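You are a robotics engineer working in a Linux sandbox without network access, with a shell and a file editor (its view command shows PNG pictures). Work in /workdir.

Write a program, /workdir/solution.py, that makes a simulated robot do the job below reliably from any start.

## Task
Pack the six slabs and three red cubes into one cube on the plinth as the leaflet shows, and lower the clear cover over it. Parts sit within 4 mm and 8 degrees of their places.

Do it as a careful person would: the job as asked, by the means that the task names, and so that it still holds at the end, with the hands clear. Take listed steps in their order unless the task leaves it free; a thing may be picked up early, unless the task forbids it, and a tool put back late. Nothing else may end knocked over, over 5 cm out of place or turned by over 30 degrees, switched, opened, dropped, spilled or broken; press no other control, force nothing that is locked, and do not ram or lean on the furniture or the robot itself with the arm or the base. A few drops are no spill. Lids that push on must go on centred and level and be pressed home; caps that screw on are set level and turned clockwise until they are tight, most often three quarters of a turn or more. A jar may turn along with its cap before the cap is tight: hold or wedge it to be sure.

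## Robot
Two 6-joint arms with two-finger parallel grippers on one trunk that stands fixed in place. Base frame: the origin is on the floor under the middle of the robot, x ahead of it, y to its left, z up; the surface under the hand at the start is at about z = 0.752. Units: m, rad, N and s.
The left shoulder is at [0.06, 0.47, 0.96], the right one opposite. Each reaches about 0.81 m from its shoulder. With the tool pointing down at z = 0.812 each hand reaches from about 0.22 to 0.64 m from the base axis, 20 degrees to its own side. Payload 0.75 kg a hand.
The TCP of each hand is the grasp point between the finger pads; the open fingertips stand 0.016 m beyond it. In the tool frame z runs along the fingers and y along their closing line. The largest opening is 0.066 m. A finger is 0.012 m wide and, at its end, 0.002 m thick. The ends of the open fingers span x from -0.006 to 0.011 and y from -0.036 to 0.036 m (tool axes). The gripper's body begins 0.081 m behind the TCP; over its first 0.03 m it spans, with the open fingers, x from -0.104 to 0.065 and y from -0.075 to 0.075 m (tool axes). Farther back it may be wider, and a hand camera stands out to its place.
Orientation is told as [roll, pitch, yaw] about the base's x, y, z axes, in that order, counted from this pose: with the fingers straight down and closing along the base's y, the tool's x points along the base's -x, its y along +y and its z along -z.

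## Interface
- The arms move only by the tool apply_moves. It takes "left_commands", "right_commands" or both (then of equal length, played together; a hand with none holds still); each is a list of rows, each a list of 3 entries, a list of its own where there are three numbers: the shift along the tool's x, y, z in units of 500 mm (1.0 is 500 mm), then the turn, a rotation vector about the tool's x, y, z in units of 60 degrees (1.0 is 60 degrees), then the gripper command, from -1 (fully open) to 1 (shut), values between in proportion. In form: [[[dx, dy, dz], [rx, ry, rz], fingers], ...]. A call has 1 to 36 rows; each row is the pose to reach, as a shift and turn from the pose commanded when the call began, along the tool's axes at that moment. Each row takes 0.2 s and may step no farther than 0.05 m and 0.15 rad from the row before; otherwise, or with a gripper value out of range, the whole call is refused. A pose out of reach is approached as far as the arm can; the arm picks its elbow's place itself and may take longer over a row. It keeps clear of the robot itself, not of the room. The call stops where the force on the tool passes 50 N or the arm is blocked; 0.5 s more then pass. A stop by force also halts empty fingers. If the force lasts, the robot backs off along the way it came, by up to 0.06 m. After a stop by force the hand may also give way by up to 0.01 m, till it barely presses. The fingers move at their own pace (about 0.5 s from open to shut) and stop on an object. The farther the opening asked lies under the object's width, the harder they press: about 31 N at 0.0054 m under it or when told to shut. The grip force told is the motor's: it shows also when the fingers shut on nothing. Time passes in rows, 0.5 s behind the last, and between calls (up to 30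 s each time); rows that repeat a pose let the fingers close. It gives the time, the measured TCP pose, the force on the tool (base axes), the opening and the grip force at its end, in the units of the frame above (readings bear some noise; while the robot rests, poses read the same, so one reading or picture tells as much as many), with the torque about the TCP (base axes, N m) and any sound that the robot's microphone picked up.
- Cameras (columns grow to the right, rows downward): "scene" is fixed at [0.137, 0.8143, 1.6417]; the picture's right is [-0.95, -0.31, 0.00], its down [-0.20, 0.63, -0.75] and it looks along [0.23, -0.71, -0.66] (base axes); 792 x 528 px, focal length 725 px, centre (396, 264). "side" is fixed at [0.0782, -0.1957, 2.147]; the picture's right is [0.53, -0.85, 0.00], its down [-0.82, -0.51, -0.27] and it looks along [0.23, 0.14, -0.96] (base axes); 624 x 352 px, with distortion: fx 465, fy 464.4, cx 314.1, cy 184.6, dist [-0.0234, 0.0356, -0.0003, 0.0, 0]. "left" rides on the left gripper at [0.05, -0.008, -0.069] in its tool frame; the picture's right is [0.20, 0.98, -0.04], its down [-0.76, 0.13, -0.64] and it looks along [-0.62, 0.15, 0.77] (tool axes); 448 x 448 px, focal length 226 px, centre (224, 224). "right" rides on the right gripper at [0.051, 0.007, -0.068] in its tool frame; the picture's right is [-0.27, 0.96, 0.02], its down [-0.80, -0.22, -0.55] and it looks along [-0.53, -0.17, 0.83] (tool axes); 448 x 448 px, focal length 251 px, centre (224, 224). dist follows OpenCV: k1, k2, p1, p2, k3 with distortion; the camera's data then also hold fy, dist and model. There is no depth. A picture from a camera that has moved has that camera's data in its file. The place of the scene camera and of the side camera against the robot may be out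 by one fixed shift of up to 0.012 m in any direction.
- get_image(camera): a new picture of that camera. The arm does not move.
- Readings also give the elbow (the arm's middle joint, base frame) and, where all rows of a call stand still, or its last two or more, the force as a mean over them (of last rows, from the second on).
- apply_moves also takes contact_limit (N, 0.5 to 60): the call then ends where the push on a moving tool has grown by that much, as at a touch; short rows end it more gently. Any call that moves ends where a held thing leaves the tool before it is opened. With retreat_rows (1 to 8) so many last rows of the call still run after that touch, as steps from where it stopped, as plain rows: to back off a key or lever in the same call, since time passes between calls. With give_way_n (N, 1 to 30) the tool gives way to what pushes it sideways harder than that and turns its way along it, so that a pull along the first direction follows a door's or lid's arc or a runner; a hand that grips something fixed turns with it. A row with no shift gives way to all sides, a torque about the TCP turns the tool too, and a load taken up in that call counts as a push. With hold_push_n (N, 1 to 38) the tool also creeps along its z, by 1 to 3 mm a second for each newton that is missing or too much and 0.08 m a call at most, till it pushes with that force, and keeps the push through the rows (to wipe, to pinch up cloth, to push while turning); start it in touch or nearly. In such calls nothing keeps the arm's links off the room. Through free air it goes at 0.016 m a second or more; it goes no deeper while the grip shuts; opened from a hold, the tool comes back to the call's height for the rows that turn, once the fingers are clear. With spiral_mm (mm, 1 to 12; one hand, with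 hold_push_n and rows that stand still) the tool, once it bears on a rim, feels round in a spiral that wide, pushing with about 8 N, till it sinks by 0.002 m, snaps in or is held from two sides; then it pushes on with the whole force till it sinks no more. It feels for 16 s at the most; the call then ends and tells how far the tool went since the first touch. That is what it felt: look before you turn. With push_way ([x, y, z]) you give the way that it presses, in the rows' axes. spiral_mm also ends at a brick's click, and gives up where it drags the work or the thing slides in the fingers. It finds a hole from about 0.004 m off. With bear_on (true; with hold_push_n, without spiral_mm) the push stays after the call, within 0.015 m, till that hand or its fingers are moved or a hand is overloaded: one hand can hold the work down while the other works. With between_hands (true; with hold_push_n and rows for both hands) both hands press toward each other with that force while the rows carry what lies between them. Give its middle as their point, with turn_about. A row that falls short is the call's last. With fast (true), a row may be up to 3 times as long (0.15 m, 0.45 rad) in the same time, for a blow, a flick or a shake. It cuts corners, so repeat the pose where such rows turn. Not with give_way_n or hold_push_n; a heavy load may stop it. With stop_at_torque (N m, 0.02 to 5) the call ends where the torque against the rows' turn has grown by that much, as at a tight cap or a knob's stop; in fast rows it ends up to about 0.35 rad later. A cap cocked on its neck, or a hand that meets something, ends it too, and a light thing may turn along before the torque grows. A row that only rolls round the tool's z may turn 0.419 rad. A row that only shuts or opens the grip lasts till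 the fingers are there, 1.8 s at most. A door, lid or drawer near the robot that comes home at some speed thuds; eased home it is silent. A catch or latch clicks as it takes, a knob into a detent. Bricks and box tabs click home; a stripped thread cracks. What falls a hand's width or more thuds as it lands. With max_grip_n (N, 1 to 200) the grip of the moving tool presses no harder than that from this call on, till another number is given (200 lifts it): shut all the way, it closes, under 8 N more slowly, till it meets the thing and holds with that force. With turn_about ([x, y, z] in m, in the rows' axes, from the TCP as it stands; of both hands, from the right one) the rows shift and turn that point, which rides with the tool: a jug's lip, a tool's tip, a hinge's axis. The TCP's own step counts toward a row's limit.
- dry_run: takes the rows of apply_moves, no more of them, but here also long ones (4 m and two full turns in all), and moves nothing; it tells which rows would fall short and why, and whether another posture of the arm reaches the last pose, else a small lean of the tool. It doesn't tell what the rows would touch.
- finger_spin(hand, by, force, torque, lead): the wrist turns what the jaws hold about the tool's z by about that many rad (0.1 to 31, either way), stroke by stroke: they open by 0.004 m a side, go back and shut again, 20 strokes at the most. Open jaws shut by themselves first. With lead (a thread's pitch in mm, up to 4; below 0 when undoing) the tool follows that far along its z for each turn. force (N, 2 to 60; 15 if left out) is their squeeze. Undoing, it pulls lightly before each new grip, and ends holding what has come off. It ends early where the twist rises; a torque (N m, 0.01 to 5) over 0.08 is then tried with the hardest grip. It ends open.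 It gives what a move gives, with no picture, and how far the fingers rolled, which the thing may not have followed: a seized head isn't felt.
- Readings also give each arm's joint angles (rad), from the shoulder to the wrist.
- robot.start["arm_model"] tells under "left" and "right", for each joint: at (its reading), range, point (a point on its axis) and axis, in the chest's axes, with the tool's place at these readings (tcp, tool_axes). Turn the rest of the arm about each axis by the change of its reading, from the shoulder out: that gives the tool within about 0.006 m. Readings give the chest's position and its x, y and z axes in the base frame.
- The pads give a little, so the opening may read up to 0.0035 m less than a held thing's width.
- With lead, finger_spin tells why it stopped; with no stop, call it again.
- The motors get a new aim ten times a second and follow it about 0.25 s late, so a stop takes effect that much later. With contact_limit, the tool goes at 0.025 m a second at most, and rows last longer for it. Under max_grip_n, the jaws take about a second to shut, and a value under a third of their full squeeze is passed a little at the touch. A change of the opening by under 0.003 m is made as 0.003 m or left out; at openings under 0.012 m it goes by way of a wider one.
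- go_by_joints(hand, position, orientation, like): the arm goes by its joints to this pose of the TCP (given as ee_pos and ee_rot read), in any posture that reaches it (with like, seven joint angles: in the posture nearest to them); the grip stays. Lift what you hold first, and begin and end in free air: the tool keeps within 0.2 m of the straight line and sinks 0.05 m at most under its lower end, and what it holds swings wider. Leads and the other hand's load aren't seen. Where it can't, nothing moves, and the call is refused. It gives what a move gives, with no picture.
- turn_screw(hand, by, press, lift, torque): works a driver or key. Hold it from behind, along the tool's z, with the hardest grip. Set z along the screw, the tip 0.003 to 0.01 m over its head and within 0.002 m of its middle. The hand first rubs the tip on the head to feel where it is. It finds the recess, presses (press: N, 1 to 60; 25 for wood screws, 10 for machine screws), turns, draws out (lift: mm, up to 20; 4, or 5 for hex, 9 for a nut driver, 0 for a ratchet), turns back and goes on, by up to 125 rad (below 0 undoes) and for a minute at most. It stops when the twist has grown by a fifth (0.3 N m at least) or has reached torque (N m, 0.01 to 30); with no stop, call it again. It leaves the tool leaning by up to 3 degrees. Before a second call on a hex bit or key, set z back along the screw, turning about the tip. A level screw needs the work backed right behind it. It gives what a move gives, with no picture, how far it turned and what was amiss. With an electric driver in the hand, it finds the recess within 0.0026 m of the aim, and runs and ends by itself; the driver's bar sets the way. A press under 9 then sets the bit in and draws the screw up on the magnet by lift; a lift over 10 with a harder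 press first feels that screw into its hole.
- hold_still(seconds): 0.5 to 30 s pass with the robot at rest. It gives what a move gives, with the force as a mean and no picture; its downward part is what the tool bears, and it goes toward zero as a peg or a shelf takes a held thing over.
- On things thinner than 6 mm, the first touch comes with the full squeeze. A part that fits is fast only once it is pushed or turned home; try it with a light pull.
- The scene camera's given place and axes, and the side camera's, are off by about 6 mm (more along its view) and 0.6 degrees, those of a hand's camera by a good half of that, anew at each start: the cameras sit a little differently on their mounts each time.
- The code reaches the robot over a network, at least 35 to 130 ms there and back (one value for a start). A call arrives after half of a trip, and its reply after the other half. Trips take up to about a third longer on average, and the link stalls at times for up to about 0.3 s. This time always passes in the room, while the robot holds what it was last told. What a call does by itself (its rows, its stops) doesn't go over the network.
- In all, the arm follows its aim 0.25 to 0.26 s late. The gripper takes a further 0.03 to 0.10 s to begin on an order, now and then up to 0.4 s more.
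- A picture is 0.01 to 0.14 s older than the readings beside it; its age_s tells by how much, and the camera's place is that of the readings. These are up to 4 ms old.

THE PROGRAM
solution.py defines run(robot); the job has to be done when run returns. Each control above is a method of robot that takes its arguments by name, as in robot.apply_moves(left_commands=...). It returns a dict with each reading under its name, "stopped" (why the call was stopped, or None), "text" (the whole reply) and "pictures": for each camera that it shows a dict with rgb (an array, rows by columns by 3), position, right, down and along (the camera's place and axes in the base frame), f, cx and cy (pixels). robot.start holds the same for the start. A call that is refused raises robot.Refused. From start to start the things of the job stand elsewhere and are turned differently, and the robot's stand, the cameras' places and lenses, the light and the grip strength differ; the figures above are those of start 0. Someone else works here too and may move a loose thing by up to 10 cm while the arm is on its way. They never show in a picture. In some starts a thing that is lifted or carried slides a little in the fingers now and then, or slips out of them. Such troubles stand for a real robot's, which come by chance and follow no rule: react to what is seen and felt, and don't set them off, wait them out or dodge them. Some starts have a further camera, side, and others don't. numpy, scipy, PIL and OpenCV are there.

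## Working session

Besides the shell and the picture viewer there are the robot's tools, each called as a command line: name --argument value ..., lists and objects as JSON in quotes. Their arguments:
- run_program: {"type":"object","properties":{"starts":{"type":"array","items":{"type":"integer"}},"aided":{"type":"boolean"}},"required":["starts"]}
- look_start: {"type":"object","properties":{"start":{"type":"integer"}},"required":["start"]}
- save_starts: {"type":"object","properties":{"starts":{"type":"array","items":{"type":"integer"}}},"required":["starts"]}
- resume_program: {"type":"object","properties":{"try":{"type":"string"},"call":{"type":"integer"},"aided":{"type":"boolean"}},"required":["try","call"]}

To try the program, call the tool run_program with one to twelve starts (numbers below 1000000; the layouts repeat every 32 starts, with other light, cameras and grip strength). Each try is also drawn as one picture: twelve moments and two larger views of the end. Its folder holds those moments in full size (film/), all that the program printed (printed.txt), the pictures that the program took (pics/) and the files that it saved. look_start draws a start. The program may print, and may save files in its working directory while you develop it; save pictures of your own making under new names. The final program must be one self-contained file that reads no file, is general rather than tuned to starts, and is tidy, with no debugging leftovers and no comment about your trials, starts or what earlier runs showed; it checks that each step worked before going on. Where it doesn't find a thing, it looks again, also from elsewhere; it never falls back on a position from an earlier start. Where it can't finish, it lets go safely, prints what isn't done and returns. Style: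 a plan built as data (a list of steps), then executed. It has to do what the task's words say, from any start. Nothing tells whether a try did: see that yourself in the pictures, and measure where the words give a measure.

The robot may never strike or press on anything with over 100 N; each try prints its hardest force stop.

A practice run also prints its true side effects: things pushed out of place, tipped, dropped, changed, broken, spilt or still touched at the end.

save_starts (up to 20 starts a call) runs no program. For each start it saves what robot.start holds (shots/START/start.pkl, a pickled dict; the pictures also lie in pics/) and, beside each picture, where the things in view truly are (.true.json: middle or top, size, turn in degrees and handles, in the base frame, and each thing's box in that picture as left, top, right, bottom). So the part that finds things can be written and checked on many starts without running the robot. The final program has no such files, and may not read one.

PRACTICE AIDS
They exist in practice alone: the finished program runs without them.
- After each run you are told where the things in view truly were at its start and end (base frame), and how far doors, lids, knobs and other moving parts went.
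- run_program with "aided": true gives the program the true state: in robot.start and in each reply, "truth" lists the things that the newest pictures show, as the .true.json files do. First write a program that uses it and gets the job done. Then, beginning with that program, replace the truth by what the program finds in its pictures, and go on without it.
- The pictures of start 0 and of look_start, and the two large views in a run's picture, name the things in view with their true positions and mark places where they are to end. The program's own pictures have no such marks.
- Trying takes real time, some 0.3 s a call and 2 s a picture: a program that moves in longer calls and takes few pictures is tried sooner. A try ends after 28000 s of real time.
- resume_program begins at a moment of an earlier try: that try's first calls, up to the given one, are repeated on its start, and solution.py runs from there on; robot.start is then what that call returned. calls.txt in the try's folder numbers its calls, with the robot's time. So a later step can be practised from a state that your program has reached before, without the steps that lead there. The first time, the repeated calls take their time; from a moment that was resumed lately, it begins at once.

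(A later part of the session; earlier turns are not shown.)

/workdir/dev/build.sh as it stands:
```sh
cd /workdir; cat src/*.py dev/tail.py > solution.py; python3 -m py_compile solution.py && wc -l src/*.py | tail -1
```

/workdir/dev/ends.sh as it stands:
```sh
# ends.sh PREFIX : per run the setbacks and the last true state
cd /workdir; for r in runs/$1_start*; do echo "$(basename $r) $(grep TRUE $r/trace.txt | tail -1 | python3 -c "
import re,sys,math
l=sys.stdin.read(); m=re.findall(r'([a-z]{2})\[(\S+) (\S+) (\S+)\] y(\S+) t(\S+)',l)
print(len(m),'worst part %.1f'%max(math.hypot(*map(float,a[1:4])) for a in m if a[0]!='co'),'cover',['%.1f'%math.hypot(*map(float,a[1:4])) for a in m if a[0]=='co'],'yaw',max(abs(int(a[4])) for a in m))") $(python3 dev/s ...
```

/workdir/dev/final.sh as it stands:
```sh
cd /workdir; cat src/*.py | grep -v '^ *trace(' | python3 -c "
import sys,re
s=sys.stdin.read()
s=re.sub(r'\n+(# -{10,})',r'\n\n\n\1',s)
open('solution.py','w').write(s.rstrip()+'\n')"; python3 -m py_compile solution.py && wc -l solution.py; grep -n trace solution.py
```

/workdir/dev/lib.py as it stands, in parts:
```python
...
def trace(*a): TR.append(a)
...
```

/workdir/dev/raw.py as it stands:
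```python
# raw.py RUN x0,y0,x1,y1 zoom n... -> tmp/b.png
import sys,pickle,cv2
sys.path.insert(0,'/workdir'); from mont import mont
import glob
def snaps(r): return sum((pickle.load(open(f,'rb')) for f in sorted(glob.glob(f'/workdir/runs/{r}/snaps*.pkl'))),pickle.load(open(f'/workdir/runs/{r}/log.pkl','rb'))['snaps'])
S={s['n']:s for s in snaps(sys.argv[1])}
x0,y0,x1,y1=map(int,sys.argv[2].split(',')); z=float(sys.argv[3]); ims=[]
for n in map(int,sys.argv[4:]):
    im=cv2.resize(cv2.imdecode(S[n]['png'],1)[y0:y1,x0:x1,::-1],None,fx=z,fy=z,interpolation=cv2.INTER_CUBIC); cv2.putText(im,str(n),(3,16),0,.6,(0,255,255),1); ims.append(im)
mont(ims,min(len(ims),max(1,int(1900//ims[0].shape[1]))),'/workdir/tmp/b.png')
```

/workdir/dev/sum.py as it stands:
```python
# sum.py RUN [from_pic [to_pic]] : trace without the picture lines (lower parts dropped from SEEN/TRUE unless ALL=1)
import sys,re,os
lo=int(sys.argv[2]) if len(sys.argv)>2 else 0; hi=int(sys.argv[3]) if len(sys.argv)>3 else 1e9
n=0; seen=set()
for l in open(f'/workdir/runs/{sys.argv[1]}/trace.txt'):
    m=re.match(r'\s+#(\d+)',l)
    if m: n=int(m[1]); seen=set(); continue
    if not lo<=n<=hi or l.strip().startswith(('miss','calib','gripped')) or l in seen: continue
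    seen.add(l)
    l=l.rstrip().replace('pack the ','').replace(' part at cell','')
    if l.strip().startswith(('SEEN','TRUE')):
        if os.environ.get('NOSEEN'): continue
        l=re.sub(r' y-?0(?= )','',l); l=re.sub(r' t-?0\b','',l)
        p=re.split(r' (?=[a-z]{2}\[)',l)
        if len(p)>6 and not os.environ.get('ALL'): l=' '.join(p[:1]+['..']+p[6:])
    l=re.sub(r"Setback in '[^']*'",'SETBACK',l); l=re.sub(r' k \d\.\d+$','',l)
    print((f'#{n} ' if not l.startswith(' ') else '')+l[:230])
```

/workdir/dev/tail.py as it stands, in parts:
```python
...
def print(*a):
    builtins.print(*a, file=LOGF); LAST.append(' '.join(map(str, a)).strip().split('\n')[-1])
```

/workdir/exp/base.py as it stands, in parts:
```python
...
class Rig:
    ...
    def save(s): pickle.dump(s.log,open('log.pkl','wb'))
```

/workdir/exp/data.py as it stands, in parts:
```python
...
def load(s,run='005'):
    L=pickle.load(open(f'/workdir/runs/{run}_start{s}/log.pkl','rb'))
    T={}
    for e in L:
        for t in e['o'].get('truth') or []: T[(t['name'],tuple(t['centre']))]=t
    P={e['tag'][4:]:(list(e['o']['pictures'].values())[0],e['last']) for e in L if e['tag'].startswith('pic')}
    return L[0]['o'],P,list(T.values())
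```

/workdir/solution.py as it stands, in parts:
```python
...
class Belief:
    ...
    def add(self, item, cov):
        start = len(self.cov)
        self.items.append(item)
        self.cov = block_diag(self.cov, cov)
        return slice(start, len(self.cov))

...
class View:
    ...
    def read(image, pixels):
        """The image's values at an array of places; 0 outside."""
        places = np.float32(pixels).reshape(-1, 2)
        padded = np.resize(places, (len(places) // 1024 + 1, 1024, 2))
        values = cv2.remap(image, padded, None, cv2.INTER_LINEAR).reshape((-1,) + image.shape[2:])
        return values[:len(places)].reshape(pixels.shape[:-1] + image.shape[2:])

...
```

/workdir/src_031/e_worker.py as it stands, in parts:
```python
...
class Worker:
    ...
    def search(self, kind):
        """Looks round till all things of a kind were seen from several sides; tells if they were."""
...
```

```bash
cd /workdir && cat > dev/t_cams.py <<'E'
from PIL import Image, ImageDraw
import glob, numpy as np, cv2, json
np.set_printoptions(precision=2,suppress=True,linewidth=200)
names=[];F=[]
for f in sorted(glob.glob('shots/*/pics/000_left.png')+glob.glob('shots/*/pics/000_right.png')):
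    c=np.float32(Image.open(f).convert('RGB')); g=c.mean(2); b=cv2.GaussianBlur(c,(0,0),.7)
    p=b.min(2)*(b.max(2)<250); w=np.log(np.median(b[p>=np.percentile(p,93)],0))
    noise=np.median(abs(cv2.Laplacian(g,-1)))
    s1=np.hypot(*np.gradient(cv2.GaussianBlur(g,(0,0),.6))); s2=np.hypot(*np.gradient(cv2.GaussianBlur(g,(0,0),2.5)))
    F.append((w[0]-w[2],w[1]-(w[0]+w[2])/2,np.percentile(g,97),np.median(g),np.percentile(g,3),noise,np.percentile(s1,99.7)/np.percentile(s2,99.7),(c.max(2)>250).mean(),json.load(open(f[:-3]+'json')).get('f',0))); names.append(f)
F=np.array(F); ims=[]
for k,n in enumerate('warm green top median black noise sharp burnt f'.split()):
    o=np.argsort(F[:,k]); tag=lambda i:names[i].split('/')[1]+names[i].split('_')[1][0]
    print(n,np.percentile(F[:,k],[5,50,95]),[(tag(i),round(float(F[i,k]),2)) for i in [*o[:3],*o[-3:]]])
    for i in (o[0],o[-1]):
        im=Image.open(names[i]).convert('RGB').resize((224,224)); ImageDraw.Draw(im).text((2,2),tag(i)+' '+n,fill='yellow'); ims.append(im)
W=Image.new('RGB',(224*6,224*3))
for i,im in enumerate(ims): W.paste(im,(224*(i%6),224*(i//6)))
W.save('tmp/a.png')
E
OPENBLAS_NUM_THREADS=1 python3 dev/t_cams.py
```

```text
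warm [-0.02  0.1   0.24] [('530r', -0.14), ('386r', -0.08), ('384l', -0.07), ('497l', 0.29), ('387l', 0.31), ('480l', 0.49)]
green [-0.04  0.02  0.08] [('486l', -0.08), ('396l', -0.07), ('458r', -0.06), ('532l', 0.11), ('4l', 0.12), ('525l', 0.13)]
top [181.85 221.5  253.  ] [('401l', 159.67), ('532l', 162.33), ('428l', 170.67), ('13l', 255.0), ('387r', 255.0), ('515l', 255.0)]
median [38.33 48.67 63.42] [('495l', 34.0), ('492r', 34.67), ('524r', 35.0), ('435l', 72.33), ('486l', 72.33), ('528l', 73.67)]
black [ 8.67 13.   19.48] [('524r', 5.33), ('492r', 6.67), ('451r', 7.0), ('528l', 22.0), ('435l', 23.0), ('392l', 24.33)]
noise [2.33 3.67 5.82] [('453r', 2.0), ('437r', 2.0), ('4r', 2.0), ('481l', 6.33), ('497l', 6.67), ('482r', 6.67)]
sharp [2.21 2.78 3.44] [('428r', 1.97), ('14r', 2.07), ('423r', 2.1), ('526r', 3.7), ('526l', 3.86), ('400l', 3.88)]
burnt [0.   0.01 0.11] [('14r', 0.0), ('13r', 0.0), ('388r', 0.0), ('522r', 0.15), ('427r', 0.15), ('387r', 0.18)]
f [198.96 220.7  247.7 ] [('468l', 197.7), ('462r', 197.7), ('395l', 198.0), ('396l', 249.5), ('0r', 250.9), ('482r', 251.1)]
```

View /workdir/tmp/a.png

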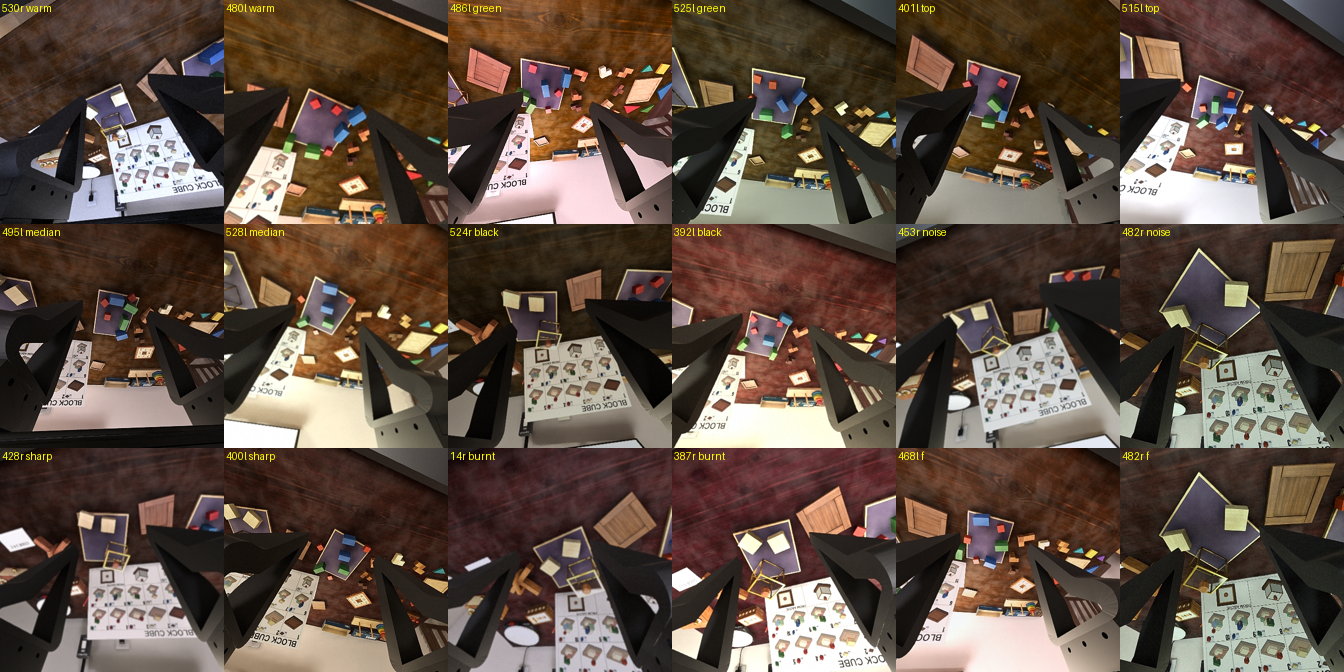

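```bash
cd /workdir && rm -rf shots/[3-5]?? && bash dev/build.sh && cat src/*.py | grep -v '^ *trace(' | awk 'length>120'
```

```text
 1921 total
```

run_program --starts '[365,387,392,428,480,482,486,495,524,525,528,530]' --aided true

```text
start 365: the program ran to its end; ended at 996 s after 663 calls; force stops 0; side effects: none; picture: runs/037_start365/film.png
truly, at the start (base frame, m): 
truly, at the end (base frame, m): 
done 224 319MB The cube is packed and covered.

start 387: the program ran to its end; ended at 957 s after 720 calls; force stops 0; side effects: none; picture: runs/037_start387/film.png
truly, at the start (base frame, m): cube puzzle plinth middle [0.408, -0.04, 0.754], turned -165.0 degrees; cream slab middle [0.432, -0.18, 0.765], turned 8.0 degrees; red cube middle [0.476, 0.056, 0.758], turned 149.0 degrees; red cube middle [0.427, 0.2, 0.765], turned 101.0 degrees; green slab middle [0.486, 0.16, 0.777], turned -165.0 degrees; blue slab middle [0.478, 0.215, 0.777], turned 15.0 degrees; cream slab middle [0.406, -0.259, 0.765], turned -58.0 degrees; green slab middle [0.582, 0.136, 0.777], turned 151.0 degrees; blue slab middle [0.561, 0.212, 0.777], turned -119.0 degrees; red cube middle [0.526, 0.119, 0.765], turned -152.0 degrees; clear cover middle [0.539, -0.259, 0.805], turned 39.0 degrees; purple parts board middle [0.475, -0.223, 0.747], turned -94.0 degrees; purple small triangle middle [0.453, 0.736, 0.755], turned 179.0 degrees; yellow square middle [0.445, 0.661, 0.746], turned -51.0 degrees; teal small triangle middle [0.442, 0.585, 0.745], turned -81.0 degrees; blue large triangle middle [0.553, 0.755, 0.769], turned -96.0 degrees
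truly, at the end (base frame, m): cube puzzle plinth middle [0.397, -0.008, 0.754], turned -165.0 degrees; cream slab middle [0.413, -0.018, 0.775], turned 15.0 degrees; red cube middle [0.398, -0.009, 0.8], turned -75.0 degrees; red cube middle [0.38, -0.04, 0.775], turned -75.0 degrees; green slab middle [0.403, 0.018, 0.787], turned -165.0 degrees; blue slab middle [0.425, -0.014, 0.812], turned -165.0 degrees; cream slab middle [0.383, 0.0, 0.825], turned 15.0 degrees; green slab middle [0.393, -0.036, 0.812], turned -165.0 degrees; blue slab middle [0.371, -0.004, 0.787], turned 15.0 degrees; red cube middle [0.415, 0.022, 0.825], turned -75.0 degrees; clear cover middle [0.398, -0.009, 0.819], turned -75.0 degrees; small corner cube piece middle [0.442, 0.385, 0.751], turned -83.0 degrees; zigzag cube piece middle [0.458, 0.481, 0.751], turned -99.0 degrees; ell-shaped cube piece middle [0.464, 0.307, 0.751], turned -85.0 degrees; cherry puzzle frame middle [0.547, -0.424, 0.778], turned -7.0 degrees; teal small triangle middle [0.442, 0.585, 0.745], turned -81.0 degrees
done 259 342MB The cube is packed and covered.

start 392: the program ran to its end; ended at 845 s after 632 calls; force stops 0; side effects: none; picture: runs/037_start392/film.png
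truly, at the start (base frame, m): cube puzzle plinth middle [0.531, -0.034, 0.753], turned -3.0 degrees; cream slab middle [0.556, -0.189, 0.764], turned -99.0 degrees; red cube middle [0.44, 0.201, 0.764], turned -89.0 degrees; red cube middle [0.438, 0.101, 0.764], turned 50.0 degrees; green slab middle [0.59, 0.199, 0.776], turned -14.0 degrees; blue slab middle [0.417, 0.221, 0.764], turned -18.0 degrees; cream slab middle [0.441, -0.208, 0.764], turned 10.0 degrees; green slab middle [0.556, 0.067, 0.776], turned 143.0 degrees; blue slab middle [0.522, 0.169, 0.776], turned -8.0 degrees; red cube middle [0.489, 0.107, 0.764], turned 27.0 degrees; clear cover middle [0.525, -0.289, 0.8], turned -41.0 degrees; ell-shaped cube piece middle [0.465, 0.297, 0.752], turned -51.0 degrees; purple parts board middle [0.529, 0.15, 0.748], turned -99.0 degrees; small corner cube piece middle [0.463, 0.38, 0.752], turned -102.0 degrees; left-screw cube piece middle [0.559, 0.288, 0.762], turned 125.0 degrees; purple parts board middle [0.51, -0.225, 0.748], turned -113.0 degrees
truly, at the end (base frame, m): 
done 214 328MB The cube is packed and covered.

start 428: the program ran to its end; ended at 862 s after 614 calls; force stops 0; side effects: none; picture: runs/037_start428/film.png
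truly, at the start (base frame, m): cube puzzle plinth middle [0.404, -0.031, 0.754], turned 2.0 degrees; cream slab middle [0.398, -0.191, 0.765], turned 161.0 degrees; red cube middle [0.427, 0.197, 0.765], turned 37.0 degrees; red cube middle [0.436, 0.14, 0.765], turned -80.0 degrees; green slab middle [0.6, 0.206, 0.776], turned -66.0 degrees; blue slab middle [0.509, 0.212, 0.776], turned 17.0 degrees; cream slab middle [0.367, -0.259, 0.765], turned -121.0 degrees; green slab middle [0.576, 0.137, 0.776], turned -160.0 degrees; blue slab middle [0.488, 0.131, 0.776], turned 83.0 degrees; red cube middle [0.476, 0.092, 0.765], turned 93.0 degrees; clear cover middle [0.517, -0.188, 0.801], turned 152.0 degrees; purple parts board middle [0.493, 0.16, 0.748], turned -105.0 degrees; ell-shaped cube piece middle [0.454, 0.325, 0.753], turned -118.0 degrees; left-screw cube piece middle [0.529, 0.286, 0.762], turned 57.0 degrees; small corner cube piece middle [0.431, 0.409, 0.764], turned 129.0 degrees; purple parts board middle [0.46, -0.226, 0.748], turned -104.0 degrees
truly, at the end (base frame, m): cube puzzle plinth middle [0.407, -0.031, 0.754], turned 2.0 degrees; cream slab middle [0.396, -0.02, 0.818], turned -178.0 degrees; red cube middle [0.429, -0.008, 0.818], turned -178.0 degrees; red cube middle [0.407, -0.031, 0.795], turned 92.0 degrees; green slab middle [0.418, -0.008, 0.784], turned -178.0 degrees; blue slab middle [0.43, -0.042, 0.807], turned -178.0 degrees; cream slab middle [0.419, -0.042, 0.773], turned -178.0 degrees; green slab middle [0.397, -0.054, 0.807], turned -178.0 degrees; blue slab middle [0.384, -0.021, 0.784], turned 2.0 degrees; red cube middle [0.386, -0.055, 0.773], turned -178.0 degrees; clear cover middle [0.407, -0.031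, 0.813], turned 2.0 degrees; cherry puzzle frame middle [0.471, -0.424, 0.778], turned -12.0 degrees; small corner cube piece middle [0.431, 0.409, 0.764], turned 129.0 degrees; upper cherry bar middle [0.47, -0.428, 0.767], turned 33.0 degrees; lower cherry bar middle [0.47, -0.428, 0.767], turned -57.0 degrees; zigzag cube piece middle [0.449, 0.495, 0.753], turned -82.0 degrees
done 214 315MB The cube is packed and covered.

start 480: the program ran to its end; ended at 846 s after 628 calls; force stops 0; side effects: none; picture: runs/037_start480/film.png
truly, at the start (base frame, m): cube puzzle plinth middle [0.483, -0.007, 0.764], turned -95.0 degrees; cream slab middle [0.491, -0.121, 0.773], turned -77.0 degrees; red cube middle [0.435, 0.195, 0.775], turned 65.0 degrees; red cube middle [0.431, 0.13, 0.775], turned -50.0 degrees; green slab middle [0.608, 0.157, 0.787], turned -92.0 degrees; blue slab middle [0.505, 0.229, 0.787], turned 69.0 degrees; cream slab middle [0.424, -0.233, 0.775], turned 77.0 degrees; green slab middle [0.591, 0.075, 0.787], turned 173.0 degrees; blue slab middle [0.434, 0.257, 0.787], turned 52.0 degrees; red cube middle [0.607, 0.213, 0.775], turned 166.0 degrees; clear cover middle [0.519, -0.256, 0.815], turned 85.0 degrees; purple parts board middle [0.485, -0.215, 0.758], turned -92.0 degrees; purple parts board middle [0.515, 0.165, 0.758], turned -101.0 degrees; cherry puzzle frame middle [0.555, -0.409, 0.789], turned -8.0 degrees; upper cherry bar middle [0.554, -0.413, 0.777], turned 37.0 degrees; lower cherry bar middle [0.554, -0.413, 0.777], turned -53.0 degrees
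truly, at the end (base frame, m): cube puzzle plinth middle [0.471, 0.01, 0.764], turned -95.0 degrees; cream slab middle [0.46, 0.024, 0.834], turned -5.0 degrees; red cube middle [0.472, 0.01, 0.809], turned -95.0 degrees; red cube middle [0.446, -0.012, 0.785], turned 175.0 degrees; green slab middle [0.486, 0.033, 0.797], turned 175.0 degrees; blue slab middle [0.495, -0.004, 0.822], turned 175.0 degrees; cream slab middle [0.483, -0.003, 0.785], turned 85.0 degrees; green slab middle [0.458, -0.013, 0.822], turned 175.0 degrees; blue slab middle [0.448, 0.024, 0.797], turned 175.0 degrees; red cube middle [0.498, 0.033, 0.834], turned 175.0 degrees; clear cover middle [0.472, 0.012, 0.828], turned -5.0 degrees; small corner cube piece middle [0.473, 0.406, 0.763], turned -59.0 degrees; zigzag cube piece middle [0.488, 0.51, 0.763], turned -148.0 degrees; ell-shaped cube piece middle [0.505, 0.33, 0.763], turned -46.0 degrees; cherry puzzle frame middle [0.555, -0.409, 0.789], turned -8.0 degrees; teal small triangle middle [0.471, 0.603, 0.766], turned -82.0 degrees
done 219 314MB The cube is packed and covered.

start 482: the program ran to its end; ended at 778 s after 570 calls; force stops 0; side effects: none; picture: runs/037_start482/film.png
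truly, at the start (base frame, m): cube puzzle plinth middle [0.392, 0.046, 0.769], turned -13.0 degrees; cream slab middle [0.398, -0.078, 0.78], turned 71.0 degrees; red cube middle [0.604, 0.281, 0.78], turned -28.0 degrees; red cube middle [0.387, 0.198, 0.769], turned -75.0 degrees; green slab middle [0.532, 0.211, 0.791], turned 10.0 degrees; blue slab middle [0.454, 0.225, 0.791], turned -22.0 degrees; cream slab middle [0.414, -0.226, 0.78], turned -6.0 degrees; green slab middle [0.602, 0.208, 0.791], turned -127.0 degrees; blue slab middle [0.452, 0.293, 0.791], turned 157.0 degrees; red cube middle [0.427, 0.147, 0.78], turned -172.0 degrees; clear cover middle [0.509, -0.189, 0.817], turned -141.0 degrees; purple parts board middle [0.427, -0.146, 0.763], turned -58.0 degrees; cherry puzzle frame middle [0.503, -0.35, 0.795], turned -11.0 degrees; upper cherry bar middle [0.502, -0.354, 0.782], turned 34.0 degrees; lower cherry bar middle [0.502, -0.354, 0.782], turned -56.0 degrees; purple parts board middle [0.514, 0.221, 0.763], turned -99.0 degrees
truly, at the end (base frame, m): cube puzzle plinth middle [0.395, 0.05, 0.769], turned -13.0 degrees; cream slab middle [0.387, 0.065, 0.836], turned 77.0 degrees; red cube middle [0.424, 0.068, 0.836], turned -13.0 degrees; red cube middle [0.396, 0.051, 0.813], turned 102.0 degrees; green slab middle [0.413, 0.071, 0.801], turned -13.0 degrees; blue slab middle [0.376, 0.067, 0.801], turned 167.0 degrees; cream slab middle [0.405, 0.037, 0.789], turned -13.0 degrees; green slab middle [0.38, 0.03, 0.824], turned 167.0 degrees; blue slab middle [0.417, 0.034, 0.824], turned 167.0 degrees; red cube middle [0.368, 0.033, 0.789], turned -103.0 degrees; clear cover middle [0.397, 0.05, 0.831], turned 167.0 degrees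; small corner cube piece middle [0.452, 0.472, 0.778], turned -135.0 degrees; code card middle [0.424, -0.505, 0.759], turned -87.0 degrees; ell-shaped cube piece middle [0.472, 0.389, 0.768], turned -72.0 degrees; cherry puzzle frame middle [0.503, -0.35, 0.795], turned -11.0 degrees; upper cherry bar middle [0.502, -0.354, 0.782], turned 34.0 degrees
done 199 305MB The cube is packed and covered.

start 486: the program ran to its end; ended at 871 s after 618 calls; force stops 0; side effects: none; picture: runs/037_start486/film.png
truly, at the start (base frame, m): 
truly, at the end (base frame, m): 
done 211 317MB The cube is packed and covered.

start 495: the program ran to its end; ended at 923 s after 665 calls; force stops 0; side effects: none; picture: runs/037_start495/film.png
truly, at the start (base frame, m): cube puzzle plinth middle [0.519, 0.011, 0.756], turned 23.0 degrees; cream slab middle [0.429, -0.137, 0.766], turned 120.0 degrees; red cube middle [0.384, 0.266, 0.766], turned 45.0 degrees; red cube middle [0.415, 0.166, 0.766], turned 47.0 degrees; green slab middle [0.415, 0.263, 0.779], turned -110.0 degrees; blue slab middle [0.552, 0.259, 0.779], turned -153.0 degrees; cream slab middle [0.381, -0.197, 0.766], turned -51.0 degrees; green slab middle [0.487, 0.254, 0.779], turned -8.0 degrees; blue slab middle [0.395, 0.206, 0.779], turned -3.0 degrees; red cube middle [0.473, 0.183, 0.766], turned -94.0 degrees; clear cover middle [0.56, -0.174, 0.807], turned 5.0 degrees; purple parts board middle [0.48, -0.176, 0.748], turned -92.0 degrees; purple parts board middle [0.482, 0.214, 0.748], turned -93.0 degrees; ell-shaped cube piece middle [0.45, 0.356, 0.763], turned -26.0 degrees; cherry puzzle frame middle [0.506, -0.372, 0.779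], turned -8.0 degrees; upper cherry bar middle [0.506, -0.375, 0.767], turned 37.0 degrees
truly, at the end (base frame, m): 
done 224 324MB The cube is packed and covered.

start 524: the program ran to its end; ended at 767 s after 570 calls; force stops 0; side effects: none; picture: runs/037_start524/film.png
truly, at the start (base frame, m): cube puzzle plinth middle [0.404, -0.031, 0.754], turned 2.0 degrees; cream slab middle [0.398, -0.191, 0.765], turned 161.0 degrees; red cube middle [0.427, 0.197, 0.765], turned 37.0 degrees; red cube middle [0.436, 0.14, 0.765], turned -80.0 degrees; green slab middle [0.6, 0.206, 0.776], turned -66.0 degrees; blue slab middle [0.509, 0.212, 0.776], turned 17.0 degrees; cream slab middle [0.367, -0.259, 0.765], turned -121.0 degrees; green slab middle [0.576, 0.137, 0.776], turned -160.0 degrees; blue slab middle [0.488, 0.131, 0.776], turned 83.0 degrees; red cube middle [0.476, 0.092, 0.765], turned 93.0 degrees; clear cover middle [0.517, -0.188, 0.801], turned 152.0 degrees; purple parts board middle [0.493, 0.16, 0.748], turned -105.0 degrees; ell-shaped cube piece middle [0.454, 0.325, 0.753], turned -118.0 degrees; left-screw cube piece middle [0.529, 0.286, 0.762], turned 57.0 degrees; purple parts board middle [0.46, -0.226, 0.748], turned -104.0 degrees; small corner cube piece middle [0.431, 0.409, 0.764], turned 129.0 degrees
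truly, at the end (base frame, m): cube puzzle plinth middle [0.398, -0.001, 0.754], turned 2.0 degrees; cream slab middle [0.411, -0.011, 0.773], turned 92.0 degrees; red cube middle [0.377, -0.025, 0.773], turned -178.0 degrees; red cube middle [0.421, 0.023, 0.818], turned 92.0 degrees; green slab middle [0.409, 0.022, 0.784], turned -178.0 degrees; blue slab middle [0.422, -0.011, 0.807], turned 2.0 degrees; cream slab middle [0.387, 0.009, 0.818], turned 92.0 degrees; green slab middle [0.389, -0.024, 0.807], turned -178.0 degrees; blue slab middle [0.376, 0.009, 0.784], turned 2.0 degrees; red cube middle [0.399, 0.0, 0.795], turned -88.0 degrees; clear cover middle [0.399, -0.001, 0.813], turned 3.0 degrees; cherry puzzle frame middle [0.471, -0.424, 0.778], turned -12.0 degrees; small corner cube piece middle [0.431, 0.409, 0.764], turned 129.0 degrees; upper cherry bar middle [0.47, -0.428, 0.767], turned 33.0 degrees; lower cherry bar middle [0.47, -0.428, 0.767], turned -57.0 degrees; zigzag cube piece middle [0.449, 0.495, 0.753], turned -82.0 degrees
done 200 308MB The cube is packed and covered.

start 525: the program ran to its end; ended at 1003 s after 698 calls; force stops 0; side effects: none; picture: runs/037_start525/film.png
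truly, at the start (base frame, m): 
truly, at the end (base frame, m): 
done 243 323MB The cube is packed and covered.

start 528: the program ran to its end; ended at 842 s after 610 calls; force stops 0; side effects: none; picture: runs/037_start528/film.png
truly, at the start (base frame, m): cube puzzle plinth middle [0.511, 0.015, 0.756], turned 78.0 degrees; cream slab middle [0.461, -0.149, 0.767], turned -30.0 degrees; red cube middle [0.414, 0.288, 0.767], turned -5.0 degrees; red cube middle [0.618, 0.202, 0.756], turned -143.0 degrees; green slab middle [0.534, 0.239, 0.778], turned 85.0 degrees; blue slab middle [0.401, 0.206, 0.778], turned 7.0 degrees; cream slab middle [0.462, -0.23, 0.767], turned -150.0 degrees; green slab middle [0.566, 0.14, 0.778], turned -45.0 degrees; blue slab middle [0.47, 0.217, 0.778], turned 4.0 degrees; red cube middle [0.481, 0.114, 0.756], turned 144.0 degrees; clear cover middle [0.564, -0.163, 0.803], turned 92.0 degrees; purple parts board middle [0.53, -0.165, 0.75], turned -77.0 degrees; purple parts board middle [0.501, 0.212, 0.75], turned -99.0 degrees; ell-shaped cube piece middle [0.461, 0.368, 0.754], turned -67.0 degrees; small corner cube piece middle [0.413, 0.438, 0.755], turned -84.0 degrees; left-screw cube piece middle [0.543, 0.352, 0.763], turned 88.0 degrees
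truly, at the end (base frame, m): 
done 206 312MB The cube is packed and covered.

start 530: the program ran to its end; ended at 907 s after 667 calls; force stops 0; side effects: none; picture: runs/037_start530/film.png
truly, at the start (base frame, m): cube puzzle plinth middle [0.457, -0.012, 0.763], turned -59.0 degrees; cream slab middle [0.47, -0.158, 0.774], turned 6.0 degrees; red cube middle [0.404, 0.204, 0.774], turned 71.0 degrees; red cube middle [0.646, 0.142, 0.763], turned -21.0 degrees; green slab middle [0.509, 0.178, 0.786], turned -168.0 degrees; blue slab middle [0.469, 0.232, 0.786], turned 48.0 degrees; cream slab middle [0.493, -0.286, 0.774], turned -62.0 degrees; green slab middle [0.577, 0.257, 0.786], turned 30.0 degrees; blue slab middle [0.41, 0.134, 0.786], turned 24.0 degrees; red cube middle [0.57, 0.209, 0.774], turned 132.0 degrees; clear cover middle [0.588, -0.214, 0.813], turned -84.0 degrees; purple parts board middle [0.494, 0.17, 0.757], turned -76.0 degrees; purple parts board middle [0.535, -0.207, 0.757], turned -83.0 degrees; ell-shaped cube piece middle [0.464, 0.33, 0.761], turned -118.0 degrees; left-screw cube piece middle [0.532, 0.316, 0.771], turned 108.0 degrees; small corner cube piece middle [0.41, 0.415, 0.762], turned -30.0 degrees
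truly, at the end (base frame, m): cube puzzle plinth middle [0.441, -0.024, 0.763], turned -60.0 degrees; cream slab middle [0.459, -0.028, 0.783], turned -150.0 degrees; red cube middle [0.434, -0.057, 0.783], turned -150.0 degrees; red cube middle [0.451, 0.009, 0.831], turned 118.0 degrees; green slab middle [0.444, -0.051, 0.819], turned -150.0 degrees; blue slab middle [0.469, -0.022, 0.819], turned 30.0 degrees; cream slab middle [0.426, -0.02, 0.831], turned 30.0 degrees; green slab middle [0.44, 0.003, 0.795], turned -150.0 degrees; blue slab middle [0.415, -0.026, 0.795], turned -150.0 degrees; red cube middle [0.442, -0.024, 0.807], turned -60.0 degrees; clear cover middle [0.443, -0.024, 0.826], turned -60.0 degrees; small corner cube piece middle [0.41, 0.415, 0.762], turned -30.0 degrees; zigzag cube piece middle [0.424, 0.506, 0.761], turned -114.0 degrees; ell-shaped cube piece middle [0.464, 0.33, 0.761], turned -118.0 degrees; teal small triangle middle [0.394, 0.599, 0.756], turned -75.0 degrees; tee-shaped cube piece middle [0.507, 0.496, 0.761], turned 34.0 degrees
done 236 332MB The cube is packed and covered.
```

```bash
cd /workdir && cp -r src src_037 && bash dev/ends.sh 037 | cut -c1-170; grep -e TRUE runs/037_start482/trace.txt | cut -c1-110 | sed -n 3,10p; grep -e 'grip.* red' runs/037_start482/trace.txt;  grep -B4 -e 'STEP pack the cream part at cell (0' -e 'STEP pack the green part at cell (1' runs/037_start482/trace.txt | grep '#' | cut -c1-30
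```

```text
037_start365 10 worst part 1.7 cover ['1.0'] yaw 0 #35 the work is not where it was;
037_start387 10 worst part 2.2 cover ['1.4'] yaw 0 #156 stopped in row 1 (left hand): the held thin;
037_start392 10 worst part 1.4 cover ['1.0'] yaw 0 
037_start428 10 worst part 1.0 cover ['0.3'] yaw 0 #25 the work is not where it was;
037_start480 10 worst part 1.7 cover ['2.3'] yaw 0 
037_start482 10 worst part 1.8 cover ['2.0'] yaw 25 
037_start486 10 worst part 1.9 cover ['2.9'] yaw 0 
037_start495 10 worst part 1.5 cover ['3.2'] yaw 0 #89 the cream thing is no longer where it was;
037_start524 10 worst part 1.6 cover ['1.0'] yaw 1 
037_start525 10 worst part 1.8 cover ['2.2'] yaw 0 #179 stopped in row 1 (right hand): the held thi;
037_start528 10 worst part 1.6 cover ['0.1'] yaw 0 
037_start530 10 worst part 1.8 cover ['2.0'] yaw 2 
  TRUE [345.0 32.0] cr[1.3 -0.5 0.3] y0 t0 re[0.7 -1.1 0.3] y1 t0 re[-1.2 0.7 0.6] y-37 t0
  TRUE [345.0 31.0] cr[1.3 -0.5 0.3] y0 t0 re[1.6 -0.9 0.3] y0 t0 re[-0.7 -1.2 0.6] y-29 t0 gr[0.5 -1.3 0.4] y
  TRUE [347.0 28.0] cr[0.3 -0.8 0.3] y0 t0 re[0.4 -0.2 0.3] y0 t0 re[1.4 -1.7 0.6] y-24 t0 gr[0.5 -1.3 0.5] y0
  TRUE [347.0 28.0] cr[0.3 -0.8 0.3] y0 t0 re[0.4 -0.2 0.3] y0 t0 re[1.4 -1.7 0.6] y-45 t0 gr[0.5 -1.3 0.5] y0
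  TRUE [347.0 28.0] cr[0.3 -0.8 0.3] y0 t0 re[0.4 -0.2 0.3] y0 t0 re[1.0 0.2 0.7] y-7 t0 gr[1.2 -0.1 0.5] y0 t
  TRUE [347.0 28.0] cr[-0.9 -0.0 0.3] y0 t0 re[-0.6 -0.4 0.3] y0 t0 re[-0.2 1.0 0.7] y25 t0 gr[1.2 -0.1 0.5] y
  TRUE [347.0 28.0] cr[-0.9 -0.0 0.3] y0 t0 re[-0.6 -0.4 0.3] y0 t0 re[-0.2 1.0 0.7] y-3 t0 gr[1.2 -0.1 0.5] y
  TRUE [347.0 28.0] cr[-0.6 -1.0 0.3] y0 t0 re[-0.6 -0.4 0.3] y0 t0 re[0.2 -1.0 0.7] y18 t0 gr[0.5 -1.3 0.5] y
  grip left red [429.0 146.3 778.1] lean 0 0 w [23.3 37.3] cost 0.3
  grip left red [389.1 197.3 767.5] lean 0 0 w [23.3 37.3] cost 0.0
  grip left red [606.3 279.1 777.6] lean 10 -10 w [23.2 37.2] cost 0.1
   #63 c210 l k13 pl8/8 co3/9 
   #64 c212 l k13 pl8/9 co9/8 
   #93 c291 l k13 bl7/9 gr10/9
   #94 c293 l k13 bl10/9 gr8/9
```

```bash
cd /workdir && OPENBLAS_NUM_THREADS=1 python3 dev/raw.py 037_start482 112,0,336,224 2 64 93 94 | tail -1
```

```text
(no output)
```

View /workdir/tmp/b.png

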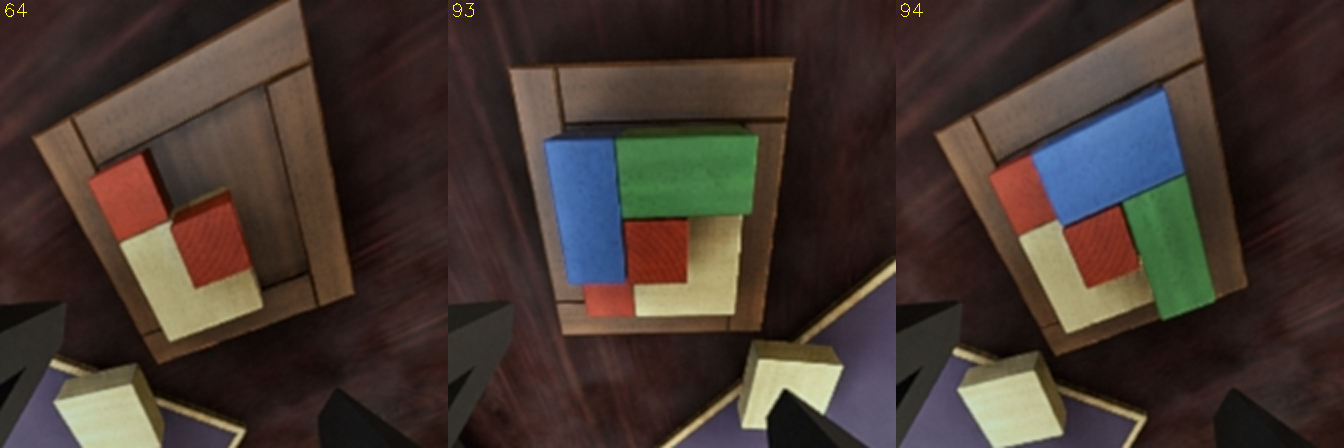

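```bash
cd /workdir; for s in 486 495 525; do grep -e SEEN -e TRUE -e 'STEP [cpl][euo]' runs/037_start$s/trace.txt | tail -9 | sed 's/ cr\[.* co\[/ co[/' | cut -c1-70 | paste - - - ; echo; done
```

```text
STEP push the plinth back to where it stood call 536 k 1.035	  SEEN [429.2 39.2] co[1.6 1.8 -0.0] y-0 t0	  TRUE [424.0 32.0] co[3.4 2.4 -0.7] y0 t0
STEP push the plinth back to where it stood call 556 k 1.034	  SEEN [441.4 74.2] co[1.9 2.7 -0.1] y0 t0	  TRUE [424.0 32.0] co[3.4 2.4 -0.7] y0 t0
STEP centre the cover call 576 k 1.034	  SEEN [440.9 74.7] co[-1.6 1.5 0.6] y-0 t0	  TRUE [438.0 67.0] co[-2.6 1.2 -0.7] y0 t0

STEP push the plinth back to where it stood call 595 k 1.062	  SEEN [471.4 33.5] co[3.1 -2.4 0.1] y-0 t1	  TRUE [470.0 30.0] co[2.9 -3.4 -0.5] y0 t0
STEP push the plinth back to where it stood call 612 k 1.062	  SEEN [487.6 -3.3] co[3.1 -3.1 0.1] y-0 t1	  TRUE [486.0 -8.0] co[2.4 -2.1 -0.5] y0 t0
STEP centre the cover call 629 k 1.062	  SEEN [487.4 -3.1] co[-1.5 -1.4 0.4] y-0 t0	  TRUE [486.0 -8.0] co[-2.1 -2.4 -0.5] y0 t0

STEP push the plinth back to where it stood call 633 k 0.971	  SEEN [450.0 -58.0] co[1.7 -1.9 0.4] y0 t0	  TRUE [448.0 -60.0] co[2.7 -2.4 0.2] y0 t0
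STEP push the plinth back to where it stood call 651 k 0.971	  SEEN [497.0 -51.4] co[2.6 -1.8 0.4] y0 t0	  TRUE [496.0 -53.0] co[2.7 -2.4 0.2] y0 t0
STEP centre the cover call 669 k 0.971	  SEEN [497.1 -51.4] co[1.5 0.9 0.5] y-0 t0	  TRUE [496.0 -53.0] co[2.1 0.7 0.2] y0 t0
```

```bash
cd /workdir && bash dev/final.sh && head -30 solution.py && grep -n -i -e 'start [0-9]' -e 'trial' -e 'earlier run' -e 'debug' -e 'truth' -e 'open(' -e 'pickle' -e 'imwrite' -e 'TODO' solution.py; awk 'length>120' solution.py; python3 - <<'E'
import ast,re
s=open('solution.py').read(); t=ast.parse(s)
names=set()
for n in ast.walk(t):
    if isinstance(n,(ast.FunctionDef,ast.ClassDef)): names.add(n.name)
    if isinstance(n,ast.Name) and isinstance(n.ctx,ast.Store): names.add(n.id)
    if isinstance(n,ast.Attribute) and isinstance(n.ctx,ast.Store): names.add(n.attr)
    if isinstance(n,ast.alias): names.add(n.asname or n.name)
print('used once:',[n for n in names if len(re.findall(r'\b%s\b'%re.escape(n),s))<2])
for f in ast.walk(t):
    if isinstance(f,ast.FunctionDef):
        st={n.id for n in ast.walk(f) if isinstance(n,ast.Name) and isinstance(n.ctx,ast.Store)}; ld={n.id for n in ast.walk(f) if isinstance(n,ast.Name) and isinstance(n.ctx,ast.Load)}
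        if st-ld-{'_'}: print(f.name,st-ld-{'_'})
E
```

```text
1898 solution.py
used once: []
choose {'floor'}
```

```bash
cd /workdir && cat > dev/t_centre.py <<'E'
import glob,re,sys,numpy as np
np.set_printoptions(precision=2,suppress=True,linewidth=200)
R=[]
for f in sorted(glob.glob('runs/%s_start*/trace.txt'%sys.argv[1])):
    t=open(f).read()
    if 'packed and covered' not in t: continue
    def last(k):
        l=[x for x in t.split('\n') if x.startswith('  '+k)][-1]; m=re.search(r'co\[(\S+) (\S+) ',l); p=re.search(r'\[(\S+) (\S+)\]',l)
        return m and np.array([*map(float,m.groups()+p.groups())])
    try: s,u=last('SEEN'),last('TRUE')
    except IndexError: continue
    if s is None or u is None or np.hypot(*(s-u)[2:])>12: continue
    R.append((*s[:2],*u[:2],t.count('STEP centre the cover')))
R=np.array(R); s,u=R[:,:2],R[:,2:4]
print(len(R),'true',np.percentile(np.hypot(*u.T),[50,75,90,97,100]),'seen',np.percentile(np.hypot(*s.T),[50,75,90,97,100]),'gain',(s*u).sum()/(s*s).sum(),'resid',(u-s).std(0),'tries',np.bincount(np.int32(R[:,4])))
E
python3 dev/t_centre.py '0[23]?'; for s in 486 495; do sed -n '/STEP centre the cover/,$p' runs/037_start$s/trace.txt | grep -v -e SEEN -e TRUE | cut -c1-110; done
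```

```text
78 true [1.39 1.44 2.22 3.17 3.64] seen [0.91 1.22 1.72 2.15 2.25] gain 1.1048439886537205 resid [0.68 0.68] tries [ 1 73  3  1]
STEP centre the cover call 576 k 1.034
  grip left cover [444.3 76.0 809.6] lean 0 -0 w [24.4 38.4] cost 0.4
   #196 c581 l k13 bl8/7 gr8/8 pl3/9 co6/8 cr7/9 re7/9 bo5/9
   #197 c584 l k13 bl8/7 gr7/9 pl3/9 co6/8 cr4/9 re7/9 bo3/9
      miss [-0.8 -1.9 0.4] [-0.1 -0.1 -0.1] rec0.0
   #198 c586 l k13 bl8/7 gr7/8 pl3/9 co6/8 cr4/9 re7/9 bo3/9
      miss [-0.4 -1.8 1.9] [-0.2 -0.2 -0.1] rec-0.2
   #199 c588 l k13 bl8/7 gr6/9 pl3/9 co5/8 cr3/9 re5/9 bo1/9
      miss [0.4 -1.7 0.1] [-0.1 -0.0 0.1] rec0.0
   #200 c590 l k13 bl8/7 gr6/9 pl3/9 co5/7 cr2/9 re5/9 bo1/9
      miss [1.1 -2.3 4.1] [-0.4 -0.4 0.1] rec-0.0
   #201 c592 l k13 bl8/7 gr5/9 pl3/9 co5/7 cr1/9 re5/9 bo1/9
      miss [1.4 0.8 4.3] [-0.1 0.0 0.2] rec0.3
   #202 c594 l k13 bl8/8 gr6/9 pl3/9 co5/7 cr3/9 re5/9 bo1/9
      miss [1.8 0.2 0.6] [-0.0 0.1 0.2] rec0.1
   #203 c596 l k13 bl8/7 gr6/9 pl3/9 co5/7 cr3/9 re5/9 bo1/9
      miss [1.0 -0.7 0.6] [-0.1 0.1 0.0] rec-0.1
   #204 c598 l k13 bl8/6 gr5/9 pl3/9 co5/8 cr3/9 re5/9 bo1/9
      miss [-1.4 1.5 -1.2] [0.5 0.6 -0.0] rec0.1
  gripped [24.4 23.5]
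   #205 c601 l k13 bl9/7 gr4/9 pl1/9 cr1/9 re5/9 bo1/9
   hold cover 0.92>0.92 [-0.2 -2.4 -0.1 -0.5 -0.  -0.1]
   #206 c602 l k13 bl8/6 gr5/9 pl3/9 cr1/9 re5/9 bo1/9
      miss [-2.6 -1.2 0.1] [0.2 -0.5 -0.0] rec0.0 held [0.0 0.4 68.5] [1.2 -1.0]
   #207 c604 l k13 bl8/7 gr5/9 pl3/9 cr1/9 re5/9 bo1/9
      miss [-2.5 -1.1 0.1] [0.2 -0.5 -0.1] rec0.1 held [0.0 0.4 68.5] [1.2 -1.0]
   #208 c606 l k13 bl9/7 gr5/9 pl3/9 cr2/9 re5/7 bo1/9
      miss [0.8 -2.1 -1.4] [-0.3 -1.4 -0.0] rec-0.3 held [0.0 0.4 68.5] [1.2 -1.0]
   #209 c613 l k13 bl10/9 gr9/6 pl2/9 co5/9 cr7/9 re9/8 bo6/9
   #210 c615 l k13 bl6/9 gr10/7 pl1/9 co5/9 cr7/9 re5/8 bo7/9 bo3/9
   #211 c617 l k13 bl4/9 gr6/9 pl2/7 co6/9 cr7/9 re6/9 bo3/9 bo5/9
The cube is packed and covered.
STEP centre the cover call 629 k 1.062
  grip left cover [491.5 -5.1 807.7] lean 25 25 w [25.1 39.1] cost 0.8
   #212 c634 l k13 bl6/9 gr5/9 pl1/9 co5/9 cr7/8 re7/9 bo1/9 bo5/9
   #213 c637 l k13 bl6/9 gr3/9 co4/9 cr3/8 bo2/3 bo5/9 | bl6/9 gr3/9 co4/9 cr3/8 bo5/9
      miss [-0.2 -0.4 0.2] [-0.5 -0.1 -0.0] rec0.0
   #214 c639 l k13 bl5/9 gr3/9 co3/9 cr3/7 bo2/2 bo4/9 | bl5/9 gr3/9 co3/9 cr3/7 bo4/9
      miss [0.1 -0.3 0.9] [-0.2 -0.2 -0.1] rec0.0
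  gripped [25.1 24.3]
   #215 c641 l k13 bl6/9 gr3/9 cr1/9 bo2/2 bo5/9 | bl6/9 gr3/9 cr1/9 bo5/9
   hold cover 1.00>1.00 [ 0.1 -0.9 -0.8  0.3 -0.3  0.1]
   #216 c642 l k13 bl6/9 gr3/9 cr1/9 bo2/2 bo5/9 | bl5/9 gr3/9 cr1/9 bo5/9
      miss [-4.3 1.6 -0.3] [0.0 0.4 -0.2] rec0.0 held [-22.8 -0.9 63.5] [24.2 0.5]
   #217 c644 l k13 bl6/7 gr3/9 cr1/9 bo2/3 bo4/9 | bl6/7 gr3/9 cr1/9 bo4/9
      miss [-3.6 1.6 -0.2] [-0.0 0.3 -0.1] rec0.1 held [-22.8 -0.9 63.5] [24.2 0.5]
   #218 c646 l k13 bl6/7 gr3/9 cr1/9 bo2/2 bo4/9 | bl6/7 gr3/9 cr1/9 bo4/9 | AGAIN plinth 0.66/0.74>0.85/9
      miss [-1.8 -0.4 -0.5] [-0.5 -0.1 0.0] rec0.9 held [-22.8 -0.9 63.5] [24.2 0.5]
   #219 c648 l k13 bl7/7 gr3/9 cr1/9 bo2/2 bo4/8 | bl7/7 gr3/9 cr1/9 bo4/8
      miss [-0.7 -1.2 -0.4] [-0.8 -0.2 0.0] rec0.1 held [-22.8 -0.9 63.5] [24.2 0.5]
   #220 c650 l k13 bl8/9 gr4/9 cr1/9 re2/9 bo2/2 bo4/9 | bl8/9 gr4/9 cr1/9 re2/9 bo4/9
      miss [1.5 -0.4 -0.3] [-1.0 -0.3 0.0] rec0.1 held [-22.8 -0.9 63.5] [24.2 0.5]
   #221 c652 l k13 bl7/9 gr3/9 cr1/9 bo2/2 bo4/8 | bl7/9 gr3/9 cr1/9 bo4/8
      miss [0.7 1.0 -0.4] [-0.7 -0.1 0.1] rec-0.7 held [-22.8 -0.9 63.5] [24.2 0.5]
   #222 c659 l k13 bl8/8 gr4/9 pl3/9 co7/8 cr7/9 re10/9 bo1/9 bo5/8
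   #223 c661 l k13 bl4/9 gr2/8 pl1/9 co6/8 cr3/9 re5/8 bo5/9
   #224 c663 l k13 bl2/8 gr3/9 pl2/8 co7/8 cr4/9 re4/8 bo1/9 bo5/9
The cube is packed and covered.
```

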